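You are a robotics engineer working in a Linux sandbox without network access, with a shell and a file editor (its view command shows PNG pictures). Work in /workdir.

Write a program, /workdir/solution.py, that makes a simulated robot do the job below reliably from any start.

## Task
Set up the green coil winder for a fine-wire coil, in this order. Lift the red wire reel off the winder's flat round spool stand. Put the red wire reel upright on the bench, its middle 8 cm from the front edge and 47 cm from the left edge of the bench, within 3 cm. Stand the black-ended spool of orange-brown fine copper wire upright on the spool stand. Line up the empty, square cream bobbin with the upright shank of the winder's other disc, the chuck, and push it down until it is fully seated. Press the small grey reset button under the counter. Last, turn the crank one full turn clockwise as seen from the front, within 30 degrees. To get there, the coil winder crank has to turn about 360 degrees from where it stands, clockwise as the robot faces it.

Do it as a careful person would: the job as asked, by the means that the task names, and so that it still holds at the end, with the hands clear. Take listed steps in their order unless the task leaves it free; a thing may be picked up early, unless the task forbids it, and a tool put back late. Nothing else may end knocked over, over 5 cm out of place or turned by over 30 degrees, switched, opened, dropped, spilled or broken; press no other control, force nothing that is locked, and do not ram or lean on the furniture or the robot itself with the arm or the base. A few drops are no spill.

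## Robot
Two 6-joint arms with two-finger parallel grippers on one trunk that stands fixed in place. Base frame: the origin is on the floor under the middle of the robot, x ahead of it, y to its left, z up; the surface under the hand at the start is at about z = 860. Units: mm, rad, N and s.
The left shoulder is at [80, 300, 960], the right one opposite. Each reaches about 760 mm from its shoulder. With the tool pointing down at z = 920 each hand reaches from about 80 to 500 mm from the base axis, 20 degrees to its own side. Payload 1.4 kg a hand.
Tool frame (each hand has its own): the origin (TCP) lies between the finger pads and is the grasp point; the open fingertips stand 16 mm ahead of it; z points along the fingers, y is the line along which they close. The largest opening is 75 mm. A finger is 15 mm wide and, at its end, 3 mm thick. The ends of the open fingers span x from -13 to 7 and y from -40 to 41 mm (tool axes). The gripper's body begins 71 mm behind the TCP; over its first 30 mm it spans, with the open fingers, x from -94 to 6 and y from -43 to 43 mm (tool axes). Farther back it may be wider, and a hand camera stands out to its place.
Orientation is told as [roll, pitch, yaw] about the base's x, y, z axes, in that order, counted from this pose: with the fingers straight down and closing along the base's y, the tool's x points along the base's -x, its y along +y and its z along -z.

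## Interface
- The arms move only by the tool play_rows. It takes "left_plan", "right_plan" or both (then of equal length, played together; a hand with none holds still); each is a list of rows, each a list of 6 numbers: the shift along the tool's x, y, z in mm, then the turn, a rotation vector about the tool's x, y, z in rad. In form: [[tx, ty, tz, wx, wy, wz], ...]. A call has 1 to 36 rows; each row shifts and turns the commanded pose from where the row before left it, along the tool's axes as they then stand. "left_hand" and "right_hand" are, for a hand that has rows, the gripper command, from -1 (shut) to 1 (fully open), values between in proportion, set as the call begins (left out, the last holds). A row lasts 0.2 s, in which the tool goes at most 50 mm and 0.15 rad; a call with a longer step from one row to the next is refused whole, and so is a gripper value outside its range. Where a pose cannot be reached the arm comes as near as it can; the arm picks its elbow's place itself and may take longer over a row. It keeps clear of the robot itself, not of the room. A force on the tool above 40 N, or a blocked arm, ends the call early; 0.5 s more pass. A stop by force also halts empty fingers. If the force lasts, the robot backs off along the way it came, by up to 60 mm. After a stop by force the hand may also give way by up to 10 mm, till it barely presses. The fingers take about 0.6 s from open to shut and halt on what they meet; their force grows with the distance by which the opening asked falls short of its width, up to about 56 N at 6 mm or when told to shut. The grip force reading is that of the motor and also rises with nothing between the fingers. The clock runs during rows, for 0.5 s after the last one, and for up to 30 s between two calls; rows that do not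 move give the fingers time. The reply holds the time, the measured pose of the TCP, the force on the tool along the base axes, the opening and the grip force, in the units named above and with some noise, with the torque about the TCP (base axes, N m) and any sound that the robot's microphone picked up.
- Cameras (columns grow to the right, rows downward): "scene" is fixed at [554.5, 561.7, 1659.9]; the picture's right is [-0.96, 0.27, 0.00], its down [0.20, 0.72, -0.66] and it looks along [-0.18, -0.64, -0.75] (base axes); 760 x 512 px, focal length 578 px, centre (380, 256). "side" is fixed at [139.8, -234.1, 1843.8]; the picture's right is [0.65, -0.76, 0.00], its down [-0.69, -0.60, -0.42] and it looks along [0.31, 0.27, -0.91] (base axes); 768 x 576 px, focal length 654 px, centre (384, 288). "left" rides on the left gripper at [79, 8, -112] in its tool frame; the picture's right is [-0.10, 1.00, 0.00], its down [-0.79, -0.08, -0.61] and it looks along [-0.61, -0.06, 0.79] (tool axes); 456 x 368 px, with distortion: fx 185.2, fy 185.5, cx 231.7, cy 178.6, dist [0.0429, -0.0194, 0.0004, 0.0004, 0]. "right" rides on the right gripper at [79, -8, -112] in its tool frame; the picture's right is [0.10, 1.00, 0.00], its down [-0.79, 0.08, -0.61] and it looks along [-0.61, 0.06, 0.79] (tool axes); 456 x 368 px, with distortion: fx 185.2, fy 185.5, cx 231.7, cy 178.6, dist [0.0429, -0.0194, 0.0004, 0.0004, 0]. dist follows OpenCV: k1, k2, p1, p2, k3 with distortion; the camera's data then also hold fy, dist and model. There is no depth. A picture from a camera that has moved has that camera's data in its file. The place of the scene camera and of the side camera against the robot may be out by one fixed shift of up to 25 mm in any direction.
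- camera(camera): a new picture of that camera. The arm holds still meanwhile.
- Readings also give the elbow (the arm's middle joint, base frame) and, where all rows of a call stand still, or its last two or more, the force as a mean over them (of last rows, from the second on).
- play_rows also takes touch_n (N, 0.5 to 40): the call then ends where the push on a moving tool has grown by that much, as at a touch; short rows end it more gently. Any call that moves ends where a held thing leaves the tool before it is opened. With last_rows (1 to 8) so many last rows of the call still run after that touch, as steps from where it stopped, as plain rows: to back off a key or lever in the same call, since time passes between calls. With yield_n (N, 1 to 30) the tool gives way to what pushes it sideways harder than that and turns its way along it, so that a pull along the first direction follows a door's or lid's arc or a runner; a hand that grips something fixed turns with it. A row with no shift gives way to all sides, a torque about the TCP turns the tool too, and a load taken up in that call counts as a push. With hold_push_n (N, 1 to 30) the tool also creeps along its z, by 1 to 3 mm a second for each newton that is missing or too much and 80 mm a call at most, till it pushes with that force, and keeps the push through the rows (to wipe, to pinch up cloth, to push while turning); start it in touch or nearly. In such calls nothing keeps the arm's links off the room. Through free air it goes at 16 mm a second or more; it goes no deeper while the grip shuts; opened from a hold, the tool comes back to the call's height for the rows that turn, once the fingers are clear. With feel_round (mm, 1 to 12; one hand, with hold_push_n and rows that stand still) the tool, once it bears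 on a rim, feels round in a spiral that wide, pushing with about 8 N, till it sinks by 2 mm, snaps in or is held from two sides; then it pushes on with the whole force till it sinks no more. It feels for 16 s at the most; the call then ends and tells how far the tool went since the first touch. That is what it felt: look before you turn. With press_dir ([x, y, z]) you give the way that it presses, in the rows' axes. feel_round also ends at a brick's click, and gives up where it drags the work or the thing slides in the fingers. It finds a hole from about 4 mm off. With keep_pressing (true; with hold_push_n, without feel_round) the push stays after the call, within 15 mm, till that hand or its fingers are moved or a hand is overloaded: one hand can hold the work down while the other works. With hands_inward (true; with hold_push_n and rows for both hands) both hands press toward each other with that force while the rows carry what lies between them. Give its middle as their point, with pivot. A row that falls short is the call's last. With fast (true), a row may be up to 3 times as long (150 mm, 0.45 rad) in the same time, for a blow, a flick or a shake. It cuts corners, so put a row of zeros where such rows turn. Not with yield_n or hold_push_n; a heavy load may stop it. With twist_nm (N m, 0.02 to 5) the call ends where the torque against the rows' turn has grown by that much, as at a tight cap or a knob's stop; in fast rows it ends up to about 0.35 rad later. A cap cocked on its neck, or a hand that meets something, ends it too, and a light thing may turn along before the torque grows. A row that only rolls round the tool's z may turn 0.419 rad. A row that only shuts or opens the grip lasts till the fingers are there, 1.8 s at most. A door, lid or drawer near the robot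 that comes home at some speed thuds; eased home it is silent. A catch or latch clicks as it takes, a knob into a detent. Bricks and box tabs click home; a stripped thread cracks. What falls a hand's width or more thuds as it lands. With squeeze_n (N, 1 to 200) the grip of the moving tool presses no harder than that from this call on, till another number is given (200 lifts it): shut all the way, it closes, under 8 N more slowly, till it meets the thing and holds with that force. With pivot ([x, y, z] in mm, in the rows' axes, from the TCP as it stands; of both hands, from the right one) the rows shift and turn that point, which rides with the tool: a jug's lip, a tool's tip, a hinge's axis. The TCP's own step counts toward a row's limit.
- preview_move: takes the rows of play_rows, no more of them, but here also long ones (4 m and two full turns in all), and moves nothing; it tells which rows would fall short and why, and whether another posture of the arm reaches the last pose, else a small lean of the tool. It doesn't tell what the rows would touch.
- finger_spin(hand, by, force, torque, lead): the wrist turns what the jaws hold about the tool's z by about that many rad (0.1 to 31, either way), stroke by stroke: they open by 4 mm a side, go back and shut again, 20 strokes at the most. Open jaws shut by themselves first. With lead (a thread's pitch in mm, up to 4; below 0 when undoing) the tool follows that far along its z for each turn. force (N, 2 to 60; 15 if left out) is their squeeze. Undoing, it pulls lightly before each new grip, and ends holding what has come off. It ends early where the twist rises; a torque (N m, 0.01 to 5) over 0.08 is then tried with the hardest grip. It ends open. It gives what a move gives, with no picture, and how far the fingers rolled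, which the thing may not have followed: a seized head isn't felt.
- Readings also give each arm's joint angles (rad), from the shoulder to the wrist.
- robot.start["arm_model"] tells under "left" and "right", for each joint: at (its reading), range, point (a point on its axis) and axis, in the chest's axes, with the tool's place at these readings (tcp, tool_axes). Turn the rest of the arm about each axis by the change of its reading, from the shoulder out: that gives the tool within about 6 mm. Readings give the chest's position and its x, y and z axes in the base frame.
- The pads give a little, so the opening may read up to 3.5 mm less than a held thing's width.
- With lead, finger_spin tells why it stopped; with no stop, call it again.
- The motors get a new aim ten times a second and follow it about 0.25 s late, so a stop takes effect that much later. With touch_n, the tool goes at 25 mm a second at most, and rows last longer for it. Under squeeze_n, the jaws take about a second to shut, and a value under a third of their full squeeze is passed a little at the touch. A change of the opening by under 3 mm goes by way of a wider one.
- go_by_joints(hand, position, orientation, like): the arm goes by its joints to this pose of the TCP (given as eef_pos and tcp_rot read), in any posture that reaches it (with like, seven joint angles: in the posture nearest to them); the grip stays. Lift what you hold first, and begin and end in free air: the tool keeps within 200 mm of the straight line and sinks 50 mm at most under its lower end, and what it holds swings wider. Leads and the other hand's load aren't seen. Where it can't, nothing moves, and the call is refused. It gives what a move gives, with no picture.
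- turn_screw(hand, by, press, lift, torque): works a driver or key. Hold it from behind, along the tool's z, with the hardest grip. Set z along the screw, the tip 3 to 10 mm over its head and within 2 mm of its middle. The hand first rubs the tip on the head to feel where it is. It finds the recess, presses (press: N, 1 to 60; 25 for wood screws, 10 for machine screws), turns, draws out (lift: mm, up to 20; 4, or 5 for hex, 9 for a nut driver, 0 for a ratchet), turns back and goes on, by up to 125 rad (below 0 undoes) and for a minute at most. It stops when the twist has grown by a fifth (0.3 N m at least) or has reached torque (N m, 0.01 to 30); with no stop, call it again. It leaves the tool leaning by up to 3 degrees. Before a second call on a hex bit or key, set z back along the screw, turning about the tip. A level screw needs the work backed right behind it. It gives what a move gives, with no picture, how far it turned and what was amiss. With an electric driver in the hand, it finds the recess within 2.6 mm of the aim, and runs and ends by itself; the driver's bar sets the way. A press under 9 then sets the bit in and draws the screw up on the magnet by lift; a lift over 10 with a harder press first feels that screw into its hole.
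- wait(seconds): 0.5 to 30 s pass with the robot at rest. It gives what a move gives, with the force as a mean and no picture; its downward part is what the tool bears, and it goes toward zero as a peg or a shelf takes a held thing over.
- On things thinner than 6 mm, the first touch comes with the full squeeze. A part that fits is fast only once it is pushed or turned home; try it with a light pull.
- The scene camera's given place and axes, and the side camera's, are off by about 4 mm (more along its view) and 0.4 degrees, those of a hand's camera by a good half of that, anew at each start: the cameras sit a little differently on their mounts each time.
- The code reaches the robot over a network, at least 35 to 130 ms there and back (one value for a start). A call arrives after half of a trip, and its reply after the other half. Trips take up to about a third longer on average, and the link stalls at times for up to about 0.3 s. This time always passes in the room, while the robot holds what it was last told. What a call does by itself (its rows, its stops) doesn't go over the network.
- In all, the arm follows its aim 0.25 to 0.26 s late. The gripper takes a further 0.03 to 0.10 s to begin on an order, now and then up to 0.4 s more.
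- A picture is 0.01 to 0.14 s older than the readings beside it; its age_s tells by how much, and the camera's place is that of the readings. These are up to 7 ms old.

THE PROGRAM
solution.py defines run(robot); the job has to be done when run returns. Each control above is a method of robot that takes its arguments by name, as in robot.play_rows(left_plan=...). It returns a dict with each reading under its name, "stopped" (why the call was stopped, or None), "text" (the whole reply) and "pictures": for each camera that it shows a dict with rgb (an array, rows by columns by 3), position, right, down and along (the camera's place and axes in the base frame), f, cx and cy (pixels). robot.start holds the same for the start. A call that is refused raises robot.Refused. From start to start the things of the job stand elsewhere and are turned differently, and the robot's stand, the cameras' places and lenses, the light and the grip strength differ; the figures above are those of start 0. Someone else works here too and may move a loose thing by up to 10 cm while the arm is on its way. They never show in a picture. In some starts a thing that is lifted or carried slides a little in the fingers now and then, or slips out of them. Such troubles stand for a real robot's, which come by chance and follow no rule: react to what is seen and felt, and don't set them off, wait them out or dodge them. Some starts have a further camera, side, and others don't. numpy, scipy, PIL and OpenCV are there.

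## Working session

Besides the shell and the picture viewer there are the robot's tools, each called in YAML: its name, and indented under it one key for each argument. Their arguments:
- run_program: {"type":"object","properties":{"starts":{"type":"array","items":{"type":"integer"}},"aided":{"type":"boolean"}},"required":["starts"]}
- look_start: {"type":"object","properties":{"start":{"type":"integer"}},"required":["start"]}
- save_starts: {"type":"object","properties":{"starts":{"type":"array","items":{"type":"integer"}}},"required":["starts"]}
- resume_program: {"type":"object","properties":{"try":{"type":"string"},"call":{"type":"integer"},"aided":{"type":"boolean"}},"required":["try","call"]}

Start 0 reads:
time_s: 0.0
left_eef_pos: [398.5, 303.1, 886.4]
left_tcp_rot: [0.009, -0.007, 0.0]
left_ft_force: [-0.5, -0.4, -1.0]
left_moment: [0.01, 0.0, -0.02]
left_width: 74.8
left_grip_force: 0.1
left_joint angles: [-0.005, 0.464, 0.0, 1.623, 1.047, 1.58, -0.005]
left_elbow: [194.2, 302.2, 1194.2]
right_eef_pos: [397.7, -302.7, 884.9]
right_tcp_rot: [-0.007, -0.005, 0.0]
right_ft_force: [0.2, -0.7, 0.5]
right_moment: [-0.02, 0.01, -0.03]
right_width: 75.2
right_grip_force: 0.0
right_joint angles: [-0.003, 0.466, 0.0, 1.628, 1.042, 1.578, -0.003]
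right_elbow: [198.2, -299.5, 1194.3]
chest position: [0.2, 0.1, 960.0]
chest axes: [[1.0, 0.0, 0.0], [0.0, 1.0, 0.0], [0.0, 0.0, 1.0]]
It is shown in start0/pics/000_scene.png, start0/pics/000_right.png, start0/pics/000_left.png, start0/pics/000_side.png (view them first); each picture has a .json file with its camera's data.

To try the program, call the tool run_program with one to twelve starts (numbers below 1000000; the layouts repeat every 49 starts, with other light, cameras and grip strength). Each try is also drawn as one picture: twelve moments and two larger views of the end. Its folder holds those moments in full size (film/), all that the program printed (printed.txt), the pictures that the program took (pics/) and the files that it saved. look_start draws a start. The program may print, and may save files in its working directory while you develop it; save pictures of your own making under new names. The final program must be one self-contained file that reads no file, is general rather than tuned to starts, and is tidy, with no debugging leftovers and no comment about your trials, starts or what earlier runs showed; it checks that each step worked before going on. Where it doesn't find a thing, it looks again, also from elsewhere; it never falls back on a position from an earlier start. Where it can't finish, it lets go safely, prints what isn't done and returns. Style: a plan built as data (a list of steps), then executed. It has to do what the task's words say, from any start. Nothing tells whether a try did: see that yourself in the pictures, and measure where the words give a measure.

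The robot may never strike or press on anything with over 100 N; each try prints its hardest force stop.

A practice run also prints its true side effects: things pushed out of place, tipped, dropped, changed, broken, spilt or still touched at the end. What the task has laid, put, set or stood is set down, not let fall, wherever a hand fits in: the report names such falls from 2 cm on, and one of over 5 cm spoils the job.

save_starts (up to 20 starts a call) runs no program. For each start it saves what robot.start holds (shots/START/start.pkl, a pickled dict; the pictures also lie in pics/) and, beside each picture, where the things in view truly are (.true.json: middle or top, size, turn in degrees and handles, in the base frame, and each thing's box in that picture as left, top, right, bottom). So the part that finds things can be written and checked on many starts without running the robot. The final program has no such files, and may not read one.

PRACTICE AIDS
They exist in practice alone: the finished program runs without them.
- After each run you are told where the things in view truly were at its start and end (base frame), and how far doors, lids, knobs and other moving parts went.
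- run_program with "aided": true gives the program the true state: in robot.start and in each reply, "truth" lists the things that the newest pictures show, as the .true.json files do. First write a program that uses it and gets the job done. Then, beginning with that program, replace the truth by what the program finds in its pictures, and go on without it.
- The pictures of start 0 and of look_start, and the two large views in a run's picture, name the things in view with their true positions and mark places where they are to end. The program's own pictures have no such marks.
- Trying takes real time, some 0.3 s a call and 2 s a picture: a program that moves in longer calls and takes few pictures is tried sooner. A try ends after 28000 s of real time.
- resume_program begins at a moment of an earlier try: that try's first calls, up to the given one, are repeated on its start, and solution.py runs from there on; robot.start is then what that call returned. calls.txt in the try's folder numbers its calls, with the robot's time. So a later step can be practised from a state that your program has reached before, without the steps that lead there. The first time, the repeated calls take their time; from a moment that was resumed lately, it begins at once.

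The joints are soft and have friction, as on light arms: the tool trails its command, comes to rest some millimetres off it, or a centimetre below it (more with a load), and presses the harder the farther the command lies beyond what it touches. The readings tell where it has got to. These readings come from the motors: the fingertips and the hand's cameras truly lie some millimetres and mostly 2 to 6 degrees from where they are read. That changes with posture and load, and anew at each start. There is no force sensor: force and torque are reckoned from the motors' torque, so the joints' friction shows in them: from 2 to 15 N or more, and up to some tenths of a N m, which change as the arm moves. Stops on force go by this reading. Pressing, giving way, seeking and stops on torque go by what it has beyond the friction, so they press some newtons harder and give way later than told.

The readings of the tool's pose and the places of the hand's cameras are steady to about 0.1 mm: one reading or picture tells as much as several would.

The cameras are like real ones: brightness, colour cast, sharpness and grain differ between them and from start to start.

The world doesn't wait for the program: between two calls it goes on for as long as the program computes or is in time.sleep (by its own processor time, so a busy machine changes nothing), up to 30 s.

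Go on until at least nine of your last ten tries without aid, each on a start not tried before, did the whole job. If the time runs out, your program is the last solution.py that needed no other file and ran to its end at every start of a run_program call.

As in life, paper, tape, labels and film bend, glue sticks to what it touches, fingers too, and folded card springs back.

```bash
cd /workdir; ls -laR . | head -60; cat start0/pics/*.json; nproc; python3 -c "import numpy, scipy, cv2, PIL; print(numpy.__version__, scipy.__version__, cv2.__version__, PIL.__version__)"; python3 --version
```

```text
.:
total 16
drwxr-xr-x  4 agent agent 4096 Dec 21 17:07 .
drwxr-xr-x 22 root  root  4096 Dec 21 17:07 ..
drwxr-xr-x  2 agent agent 4096 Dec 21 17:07 pics
drwxr-xr-x  3 agent agent 4096 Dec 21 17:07 start0

./pics:
total 8
drwxr-xr-x 2 agent agent 4096 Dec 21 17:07 .
drwxr-xr-x 4 agent agent 4096 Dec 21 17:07 ..

./start0:
total 12
drwxr-xr-x 3 agent agent 4096 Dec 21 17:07 .
drwxr-xr-x 4 agent agent 4096 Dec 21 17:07 ..
drwxr-xr-x 2 agent agent 4096 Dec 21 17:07 pics

./start0/pics:
total 1580
drwxr-xr-x 2 agent agent   4096 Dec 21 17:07 .
drwxr-xr-x 3 agent agent   4096 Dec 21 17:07 ..
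-rw-r--r-- 1 agent agent    274 Jan  1  1970 000_left.json
-rw-r--r-- 1 agent agent 211305 Jan  1  1970 000_left.png
-rw-r--r-- 1 agent agent    275 Jan  1  1970 000_right.json
-rw-r--r-- 1 agent agent 219968 Jan  1  1970 000_right.png
-rw-r--r-- 1 agent agent    196 Jan  1  1970 000_scene.json
-rw-r--r-- 1 agent agent 550725 Jan  1  1970 000_scene.png
-rw-r--r-- 1 agent agent    195 Jan  1  1970 000_side.json
-rw-r--r-- 1 agent agent 605142 Jan  1  1970 000_side.png
{"position": [317.7, 309.9, 997.6], "right": [0.0978, 0.9952, 0.0086], "down": [0.7832, -0.0823, 0.6164], "along": [0.6141, -0.0536, -0.7874], "f": 185.2, "cx": 231.7, "cy": 178.6, "fy": 185.5, "dist": [0.0429, -0.0194, 0.0004, 0.0004, 0], "model": "radial", "age_s": 0.027}{"position": [317.7, -309.6, 995.8], "right": [-0.0979, 0.9952, -0.0086], "down": [0.7845, 0.0825, 0.6146], "along": [0.6123, 0.0534, -0.7888], "f": 185.2, "cx": 231.7, "cy": 178.6, "fy": 185.5, "dist": [0.0429, -0.0194, 0.0004, 0.0004, 0], "model": "radial", "age_s": 0.029}{"position": [554.5, 561.7, 1659.9], "right": [-0.9622, 0.2723, 0.0], "down": [0.2043, 0.7218, -0.6613], "along": [-0.1801, -0.6363, -0.7501], "f": 578.1, "cx": 380.0, "cy": 256.0, "age_s": 0.104}{"position": [139.8, -234.1, 1843.8], "right": [0.6546, -0.756, 0.0], "down": [-0.6876, -0.5954, -0.4156], "along": [0.3142, 0.272, -0.9096], "f": 653.9, "cx": 384.0, "cy": 288.0, "age_s": 0.118}2
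2.3.5 1.16.1 4.12.0 12.3.0
Python 3.13.15
```

View /workdir/start0/pics/000_scene.png

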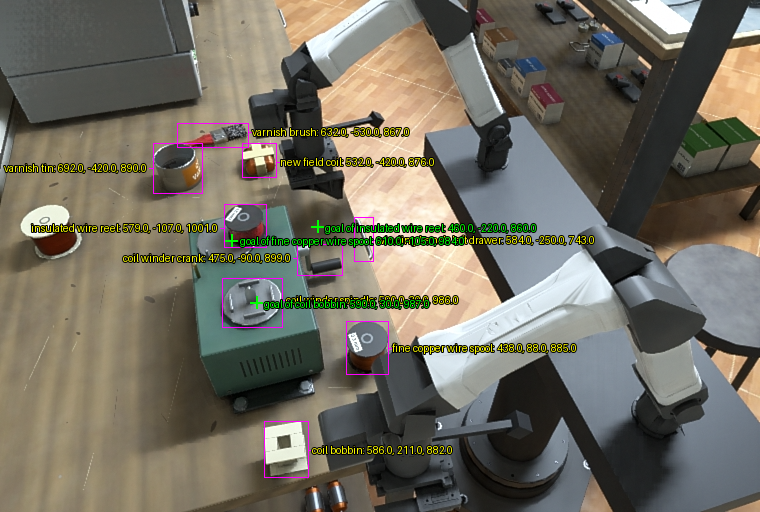

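View /workdir/start0/pics/000_side.png

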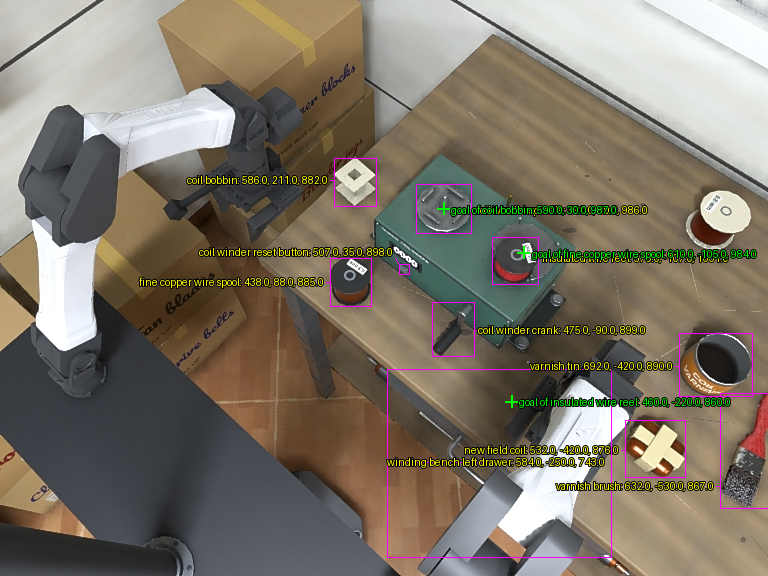

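View /workdir/start0/pics/000_left.png

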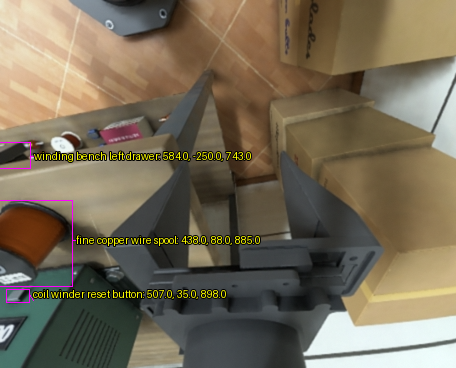

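View /workdir/start0/pics/000_right.png

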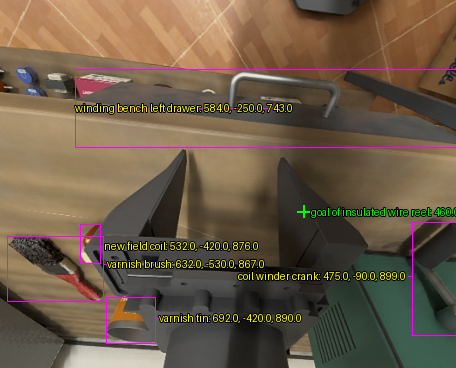

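save_starts:
  starts: [0,1,2,3,4,5,6,7,8,9,10,11,12,13,14,15,16,17,18,19]

```text
shots/0: start.pkl, pics/000_scene.true.json, pics/000_right.true.json, pics/000_left.true.json, pics/000_side.true.json
shots/1: start.pkl, pics/000_scene.true.json, pics/000_right.true.json, pics/000_left.true.json, pics/000_side.true.json
shots/2: start.pkl, pics/000_scene.true.json, pics/000_right.true.json, pics/000_left.true.json, pics/000_side.true.json
shots/3: start.pkl, pics/000_scene.true.json, pics/000_right.true.json, pics/000_left.true.json, pics/000_side.true.json
shots/4: start.pkl, pics/000_scene.true.json, pics/000_right.true.json, pics/000_left.true.json, pics/000_side.true.json
shots/5: start.pkl, pics/000_scene.true.json, pics/000_right.true.json, pics/000_left.true.json, pics/000_side.true.json
shots/6: start.pkl, pics/000_scene.true.json, pics/000_right.true.json, pics/000_left.true.json, pics/000_side.true.json
shots/7: start.pkl, pics/000_scene.true.json, pics/000_right.true.json, pics/000_left.true.json, pics/000_side.true.json
shots/8: start.pkl, pics/000_scene.true.json, pics/000_right.true.json, pics/000_left.true.json, pics/000_side.true.json
shots/9: start.pkl, pics/000_scene.true.json, pics/000_right.true.json, pics/000_left.true.json, pics/000_side.true.json
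shots/10: start.pkl, pics/000_scene.true.json, pics/000_right.true.json, pics/000_left.true.json, pics/000_side.true.json
shots/11: start.pkl, pics/000_scene.true.json, pics/000_right.true.json, pics/000_left.true.json, pics/000_side.true.json
shots/12: start.pkl, pics/000_scene.true.json, pics/000_right.true.json, pics/000_left.true.json, pics/000_side.true.json
shots/13: start.pkl, pics/000_scene.true.json, pics/000_right.true.json, pics/000_left.true.json, pics/000_side.true.json
shots/14: start.pkl, pics/000_scene.true.json, pics/000_right.true.json, pics/000_left.true.json, pics/000_side.true.json
shots/15: start.pkl, pics/000_scene.true.json, pics/000_right.true.json, pics/000_left.true.json, pics/000_side.true.json
shots/16: start.pkl, pics/000_scene.true.json, pics/000_right.true.json, pics/000_left.true.json, pics/000_side.true.json
shots/17: start.pkl, pics/000_scene.true.json, pics/000_right.true.json, pics/000_left.true.json, pics/000_side.true.json
shots/18: start.pkl, pics/000_scene.true.json, pics/000_right.true.json, pics/000_left.true.json, pics/000_side.true.json
shots/19: start.pkl, pics/000_scene.true.json, pics/000_right.true.json, pics/000_left.true.json, pics/000_side.true.json
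```

```bash
cd /workdir; ls shots/0 shots/0/pics; cat shots/0/pics/000_scene.true.json; echo; cat shots/0/pics/000_side.true.json; echo; python3 -c "
import pickle
s=pickle.load(open('shots/0/start.pkl','rb'))
for k,v in s.items():
    if k=='pictures':
        for c,p in v.items(): print(c,{a:(b if a!='rgb' else b.shape) for a,b in p.items()})
    else: print(k,':',v)
"
```

```text
shots/0:
pics
start.pkl

shots/0/pics:
000_left.json
000_left.png
000_left.true.json
000_right.json
000_right.png
000_right.true.json
000_scene.json
000_scene.png
000_scene.true.json
000_side.json
000_side.png
000_side.true.json
{"time_s": 0.0, "things": [{"name": "insulated wire reel", "centre": [579.0, -107.0, 1001.0], "size": [60.0, 60.0, 35.0], "yaw": 52.0, "tilt": 0, "foot_top_z": [984.0, 1019.0], "box": [224, 204, 266, 247]}, {"name": "fine copper wire spool", "centre": [438.0, 88.0, 885.0], "size": [64.0, 64.0, 50.0], "yaw": 95.0, "tilt": 0, "foot_top_z": [860.0, 910.0], "box": [346, 321, 388, 374]}, {"name": "winder spool stand", "top": [610.0, -105.0, 984.0], "size": [84.0, 84.0], "yaw": -90.0}, {"name": "coil bobbin", "centre": [586.0, 211.0, 882.0], "size": [50.0, 50.0, 45.0], "yaw": -95.0, "tilt": 0, "foot_top_z": [860.0, 905.0], "box": [264, 421, 308, 477]}, {"name": "winder chuck", "top": [590.0, 30.0, 987.0], "size": [54.0, 54.0], "yaw": -90.0}, {"name": "coil winder reset button", "centre": [507.0, 35.0, 898.0], "handles": [[504.0, 35.0, 898.0]], "moves": "slides", "axis": [1.0, 0.0, 0.0], "now": -0.0, "shut_open": [0.0, 3.0]}, {"name": "coil winder crank", "centre": [475.0, -90.0, 899.0], "handles": [[460.0, -90.0, 885.0]], "moves": "turns", "axis": [1.0, 0.0, 0.0], "pivot": [510.0, -90.0, 935.0], "now": -0.0, "shut_open": [0.0, 360.0], "box": [297, 244, 342, 275]}, {"name":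 "new field coil", "centre": [532.0, -420.0, 876.0], "size": [74.0, 64.0, 33.0], "yaw": -90.0, "tilt": 0, "foot_top_z": [860.0, 893.0], "box": [242, 143, 276, 177]}, {"name": "winding bench left drawer", "centre": [584.0, -250.0, 743.0], "handles": [[354.0, -250.0, 760.0]], "moves": "slides", "axis": [-1.0, 0.0, 0.0], "now": 0.0, "shut_open": [0.0, 386.0], "box": [354, 217, 373, 261]}, {"name": "varnish tin", "centre": [692.0, -420.0, 890.0], "size": [80.0, 80.0, 60.0], "yaw": -90.0, "tilt": 0, "foot_top_z": [860.0, 920.0], "box": [153, 143, 202, 193]}, {"name": "varnish brush", "centre": [632.0, -530.0, 867.0], "size": [176.0, 41.0, 13.0], "yaw": -170.0, "tilt": 0, "foot_top_z": [860.0, 873.0], "handles": [[683.0, -521.0, 866.0]], "box": [177, 123, 248, 147]}, {"name": "coil winder spindle", "centre": [590.0, 30.0, 986.0], "moves": "turns", "axis": [0.0, 0.0, 1.0], "pivot": [590.0, 30.0, 860.0], "now": 0.0, "shut_open": [0.0, 360.0], "box": [222, 278, 282, 327]}]}
{"time_s": 0.0, "things": [{"name": "insulated wire reel", "centre": [579.0, -107.0, 1001.0], "size": [60.0, 60.0, 35.0], "yaw": 52.0, "tilt": 0, "foot_top_z": [984.0, 1019.0], "box": [492, 237, 538, 284]}, {"name": "fine copper wire spool", "centre": [438.0, 88.0, 885.0], "size": [64.0, 64.0, 50.0], "yaw": 95.0, "tilt": 0, "foot_top_z": [860.0, 910.0], "box": [330, 258, 371, 306]}, {"name": "winder spool stand", "top": [610.0, -105.0, 984.0], "size": [84.0, 84.0], "yaw": -90.0}, {"name": "coil bobbin", "centre": [586.0, 211.0, 882.0], "size": [50.0, 50.0, 45.0], "yaw": -95.0, "tilt": 0, "foot_top_z": [860.0, 905.0], "box": [334, 158, 376, 206]}, {"name": "winder chuck", "top": [590.0, 30.0, 987.0], "size": [54.0, 54.0], "yaw": -90.0}, {"name": "coil winder reset button", "centre": [507.0, 35.0, 898.0], "handles":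 [[504.0, 35.0, 898.0]], "moves": "slides", "axis": [1.0, 0.0, 0.0], "now": -0.0, "shut_open": [0.0, 3.0], "box": [399, 264, 409, 274]}, {"name": "coil winder crank", "centre": [475.0, -90.0, 899.0], "handles": [[460.0, -90.0, 885.0]], "moves": "turns", "axis": [1.0, 0.0, 0.0], "pivot": [510.0, -90.0, 935.0], "now": -0.0, "shut_open": [0.0, 360.0], "box": [432, 302, 474, 356]}, {"name": "new field coil", "centre": [532.0, -420.0, 876.0], "size": [74.0, 64.0, 33.0], "yaw": -90.0, "tilt": 0, "foot_top_z": [860.0, 893.0], "box": [625, 420, 685, 477]}, {"name": "winding bench left drawer", "centre": [584.0, -250.0, 743.0], "handles": [[354.0, -250.0, 760.0]], "moves": "slides", "axis": [-1.0, 0.0, 0.0], "now": 0.0, "shut_open": [0.0, 386.0], "box": [387, 369, 611, 557]}, {"name": "varnish tin", "centre": [692.0, -420.0, 890.0], "size": [80.0, 80.0, 60.0], "yaw": -90.0, "tilt": 0, "foot_top_z": [860.0, 920.0], "box": [679, 333, 752, 396]}, {"name": "varnish brush", "centre": [632.0, -530.0, 867.0], "size": [176.0, 41.0, 13.0], "yaw": -170.0, "tilt": 0, "foot_top_z": [860.0, 873.0], "handles": [[683.0, -521.0, 866.0]], "box": [720, 393, 768, 508]}, {"name": "coil winder spindle", "centre": [590.0, 30.0, 986.0], "moves": "turns", "axis": [0.0, 0.0, 1.0], "pivot": [590.0, 30.0, 860.0], "now": 0.0, "shut_open": [0.0, 360.0], "box": [416, 184, 471, 233]}]}
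stopped : None
text : time_s: 0.0
left_eef_pos: [398.5, 303.1, 886.4]
left_tcp_rot: [0.009, -0.007, 0.0]
left_ft_force: [-0.5, -0.4, -1.0]
left_moment: [0.01, 0.0, -0.02]
left_width: 74.8
left_grip_force: 0.1
left_joint angles: [-0.005, 0.464, 0.0, 1.623, 1.047, 1.58, -0.005]
left_elbow: [194.2, 302.2, 1194.2]
right_eef_pos: [397.7, -302.7, 884.9]
right_tcp_rot: [-0.007, -0.005, 0.0]
right_ft_force: [0.2, -0.7, 0.5]
right_moment: [-0.02, 0.01, -0.03]
right_width: 75.2
right_grip_force: 0.0
right_joint angles: [-0.003, 0.466, 0.0, 1.628, 1.042, 1.578, -0.003]
right_elbow: [198.2, -299.5, 1194.3]
chest position: [0.2, 0.1, 960.0]
chest axes: [[1.0, 0.0, 0.0], [0.0, 1.0, 0.0], [0.0, 0.0, 1.0]]
time_s : 0.0
left_eef_pos : [398.5, 303.1, 886.4]
left_tcp_rot : [0.009, -0.007, 0.0]
left_ft_force : [-0.5, -0.4, -1.0]
left_moment : [0.01, 0.0, -0.02]
left_width : 74.8
left_grip_force : 0.1
left_joint angles : [-0.005, 0.464, 0.0, 1.623, 1.047, 1.58, -0.005]
left_elbow : [194.2, 302.2, 1194.2]
right_eef_pos : [397.7, -302.7, 884.9]
right_tcp_rot : [-0.007, -0.005, 0.0]
right_ft_force : [0.2, -0.7, 0.5]
right_moment : [-0.02, 0.01, -0.03]
right_width : 75.2
right_grip_force : 0.0
right_joint angles : [-0.003, 0.466, 0.0, 1.628, 1.042, 1.578, -0.003]
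right_elbow : [198.2, -299.5, 1194.3]
chest position : [0.2, 0.1, 960.0]
chest axes : [[1.0, 0.0, 0.0], [0.0, 1.0, 0.0], [0.0, 0.0, 1.0]]
scene {'position': array([ 554.5,  561.7, 1659.9]), 'right': array([-0.9622,  0.2723,  0.    ]), 'down': array([ 0.2043,  0.7218, -0.6613]), 'along': array([-0.1801, -0.6363, -0.7501]), 'f': 578.1, 'cx': 380.0, 'cy': 256.0, 'age_s': 0.104, 'rgb': (512, 760, 3)}
right {'position': array([ 317.7, -309.6,  995.8]), 'right': array([-0.0979,  0.9952, -0.0086]), 'down': array([0.7845, 0.0825, 0.6146]), 'along': array([ 0.6123,  0.0534, -0.7888]), 'f': 185.2, 'cx': 231.7, 'cy': 178.6, 'fy': 185.5, 'dist': array([ 0.0429, -0.0194,  0.0004,  0.0004,  0.    ]), 'model': 'radial', 'age_s': 0.029, 'rgb': (368, 456, 3)}
left {'position': array([317.7, 309.9, 997.6]), 'right': array([0.0978, 0.9952, 0.0086]), 'down': array([ 0.7832, -0.0823,  0.6164]), 'along': array([ 0.6141, -0.0536, -0.7874]), 'f': 185.2, 'cx': 231.7, 'cy': 178.6, 'fy': 185.5, 'dist': array([ 0.0429, -0.0194,  0.0004,  0.0004,  0.    ]), 'model': 'radial', 'age_s': 0.027, 'rgb': (368, 456, 3)}
side {'position': array([ 139.8, -234.1, 1843.8]), 'right': array([ 0.6546, -0.756 ,  0.    ]), 'down': array([-0.6876, -0.5954, -0.4156]), 'along': array([ 0.3142,  0.272 , -0.9096]), 'f': 653.9, 'cx': 384.0, 'cy': 288.0, 'age_s': 0.118, 'rgb': (576, 768, 3)}
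arm_model : {'left': {'at': [-0.00454, 0.46496, 0.0, 1.62333, 1.0465, 1.5797, -0.00506], 'range': [[-2.58309, 3.01942], [-1.53589, 2.05949], [0.0, 0.0], [0.03491, 3.05433], [-1.53589, 1.53589], [0.03491, 3.10669], [-2.05949, 2.05949]], 'point': [[60.0, 300.0, -40.9], [80.0, 300.1, 0.0], [80.0, 300.1, 0.0], [198.4, 300.6, 236.0], [441.0, 301.7, 166.9], [481.0, 301.9, 93.2], [441.7, 302.1, 57.6]], 'axis': [[0.0, 0.0, -1.0], [-0.0046, 1.0, 0.0], [0.0, 0.0, 0.0], [-0.0046, 1.0, 0.0], [-0.0046, 1.0, 0.0], [1.0, 0.0046, 0.0069], [-0.0068, -0.0089, 0.9999]], 'slides': [False, False, False, False, False, False, False], 'tcp': [398.6, 303.2, -73.7], 'tool_axes': [[-1.0, 0.0004, -0.0068], [0.0003, 1.0, 0.0089], [0.0068, 0.0089, -0.9999]]}, 'right': {'at': [-0.00384, 0.46548, 0.0, 1.62892, 1.04283, 1.57813, -0.00419], 'range': [[-2.58309, 3.01942], [-1.53589, 2.05949], [0.0, 0.0], [0.03491, 3.05433], [-1.53589, 1.53589], [0.03491, 3.10669], [-2.05949, 2.05949]], 'point': [[60.0, -300.0, -40.9], [80.0, -300.1, 0.0], [80.0, -300.1, 0.0], [198.5, -300.5, 235.9], [440.7, -301.4, 165.4], [480.5, -301.6, 91.5], [441.2, -301.7, 56.1]], 'axis': [[0.0, 0.0, 1.0], [0.0038, 1.0, 0.0], [0.0, 0.0, 0.0], [0.0038, 1.0, 0.0], [0.0038, 1.0, 0.0], [-1.0, 0.0038, -0.0044], [0.0044, -0.0074, -1.0]], 'slides': [False, False, False, False, False, False, False], 'tcp': [397.7, -302.7, -75.1], 'tool_axes': [[-1.0, -0.0003, -0.0044], [-0.0003, 1.0, -0.0074], [0.0044, -0.0074, -1.0]]}}
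```

save_starts:
  starts: [20,21,22,23,24,25,26,27,28,29]

```text
shots/20: start.pkl, pics/000_scene.true.json, pics/000_right.true.json, pics/000_left.true.json, pics/000_side.true.json
shots/21: start.pkl, pics/000_scene.true.json, pics/000_right.true.json, pics/000_left.true.json, pics/000_side.true.json
shots/22: start.pkl, pics/000_scene.true.json, pics/000_right.true.json, pics/000_left.true.json, pics/000_side.true.json
shots/23: start.pkl, pics/000_scene.true.json, pics/000_right.true.json, pics/000_left.true.json, pics/000_side.true.json
shots/24: start.pkl, pics/000_scene.true.json, pics/000_right.true.json, pics/000_left.true.json, pics/000_side.true.json
shots/25: start.pkl, pics/000_scene.true.json, pics/000_right.true.json, pics/000_left.true.json, pics/000_side.true.json
shots/26: start.pkl, pics/000_scene.true.json, pics/000_right.true.json, pics/000_left.true.json, pics/000_side.true.json
shots/27: start.pkl, pics/000_scene.true.json, pics/000_right.true.json, pics/000_left.true.json, pics/000_side.true.json
shots/28: start.pkl, pics/000_scene.true.json, pics/000_right.true.json, pics/000_left.true.json, pics/000_side.true.json
shots/29: start.pkl, pics/000_scene.true.json, pics/000_right.true.json, pics/000_left.true.json, pics/000_side.true.json
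```

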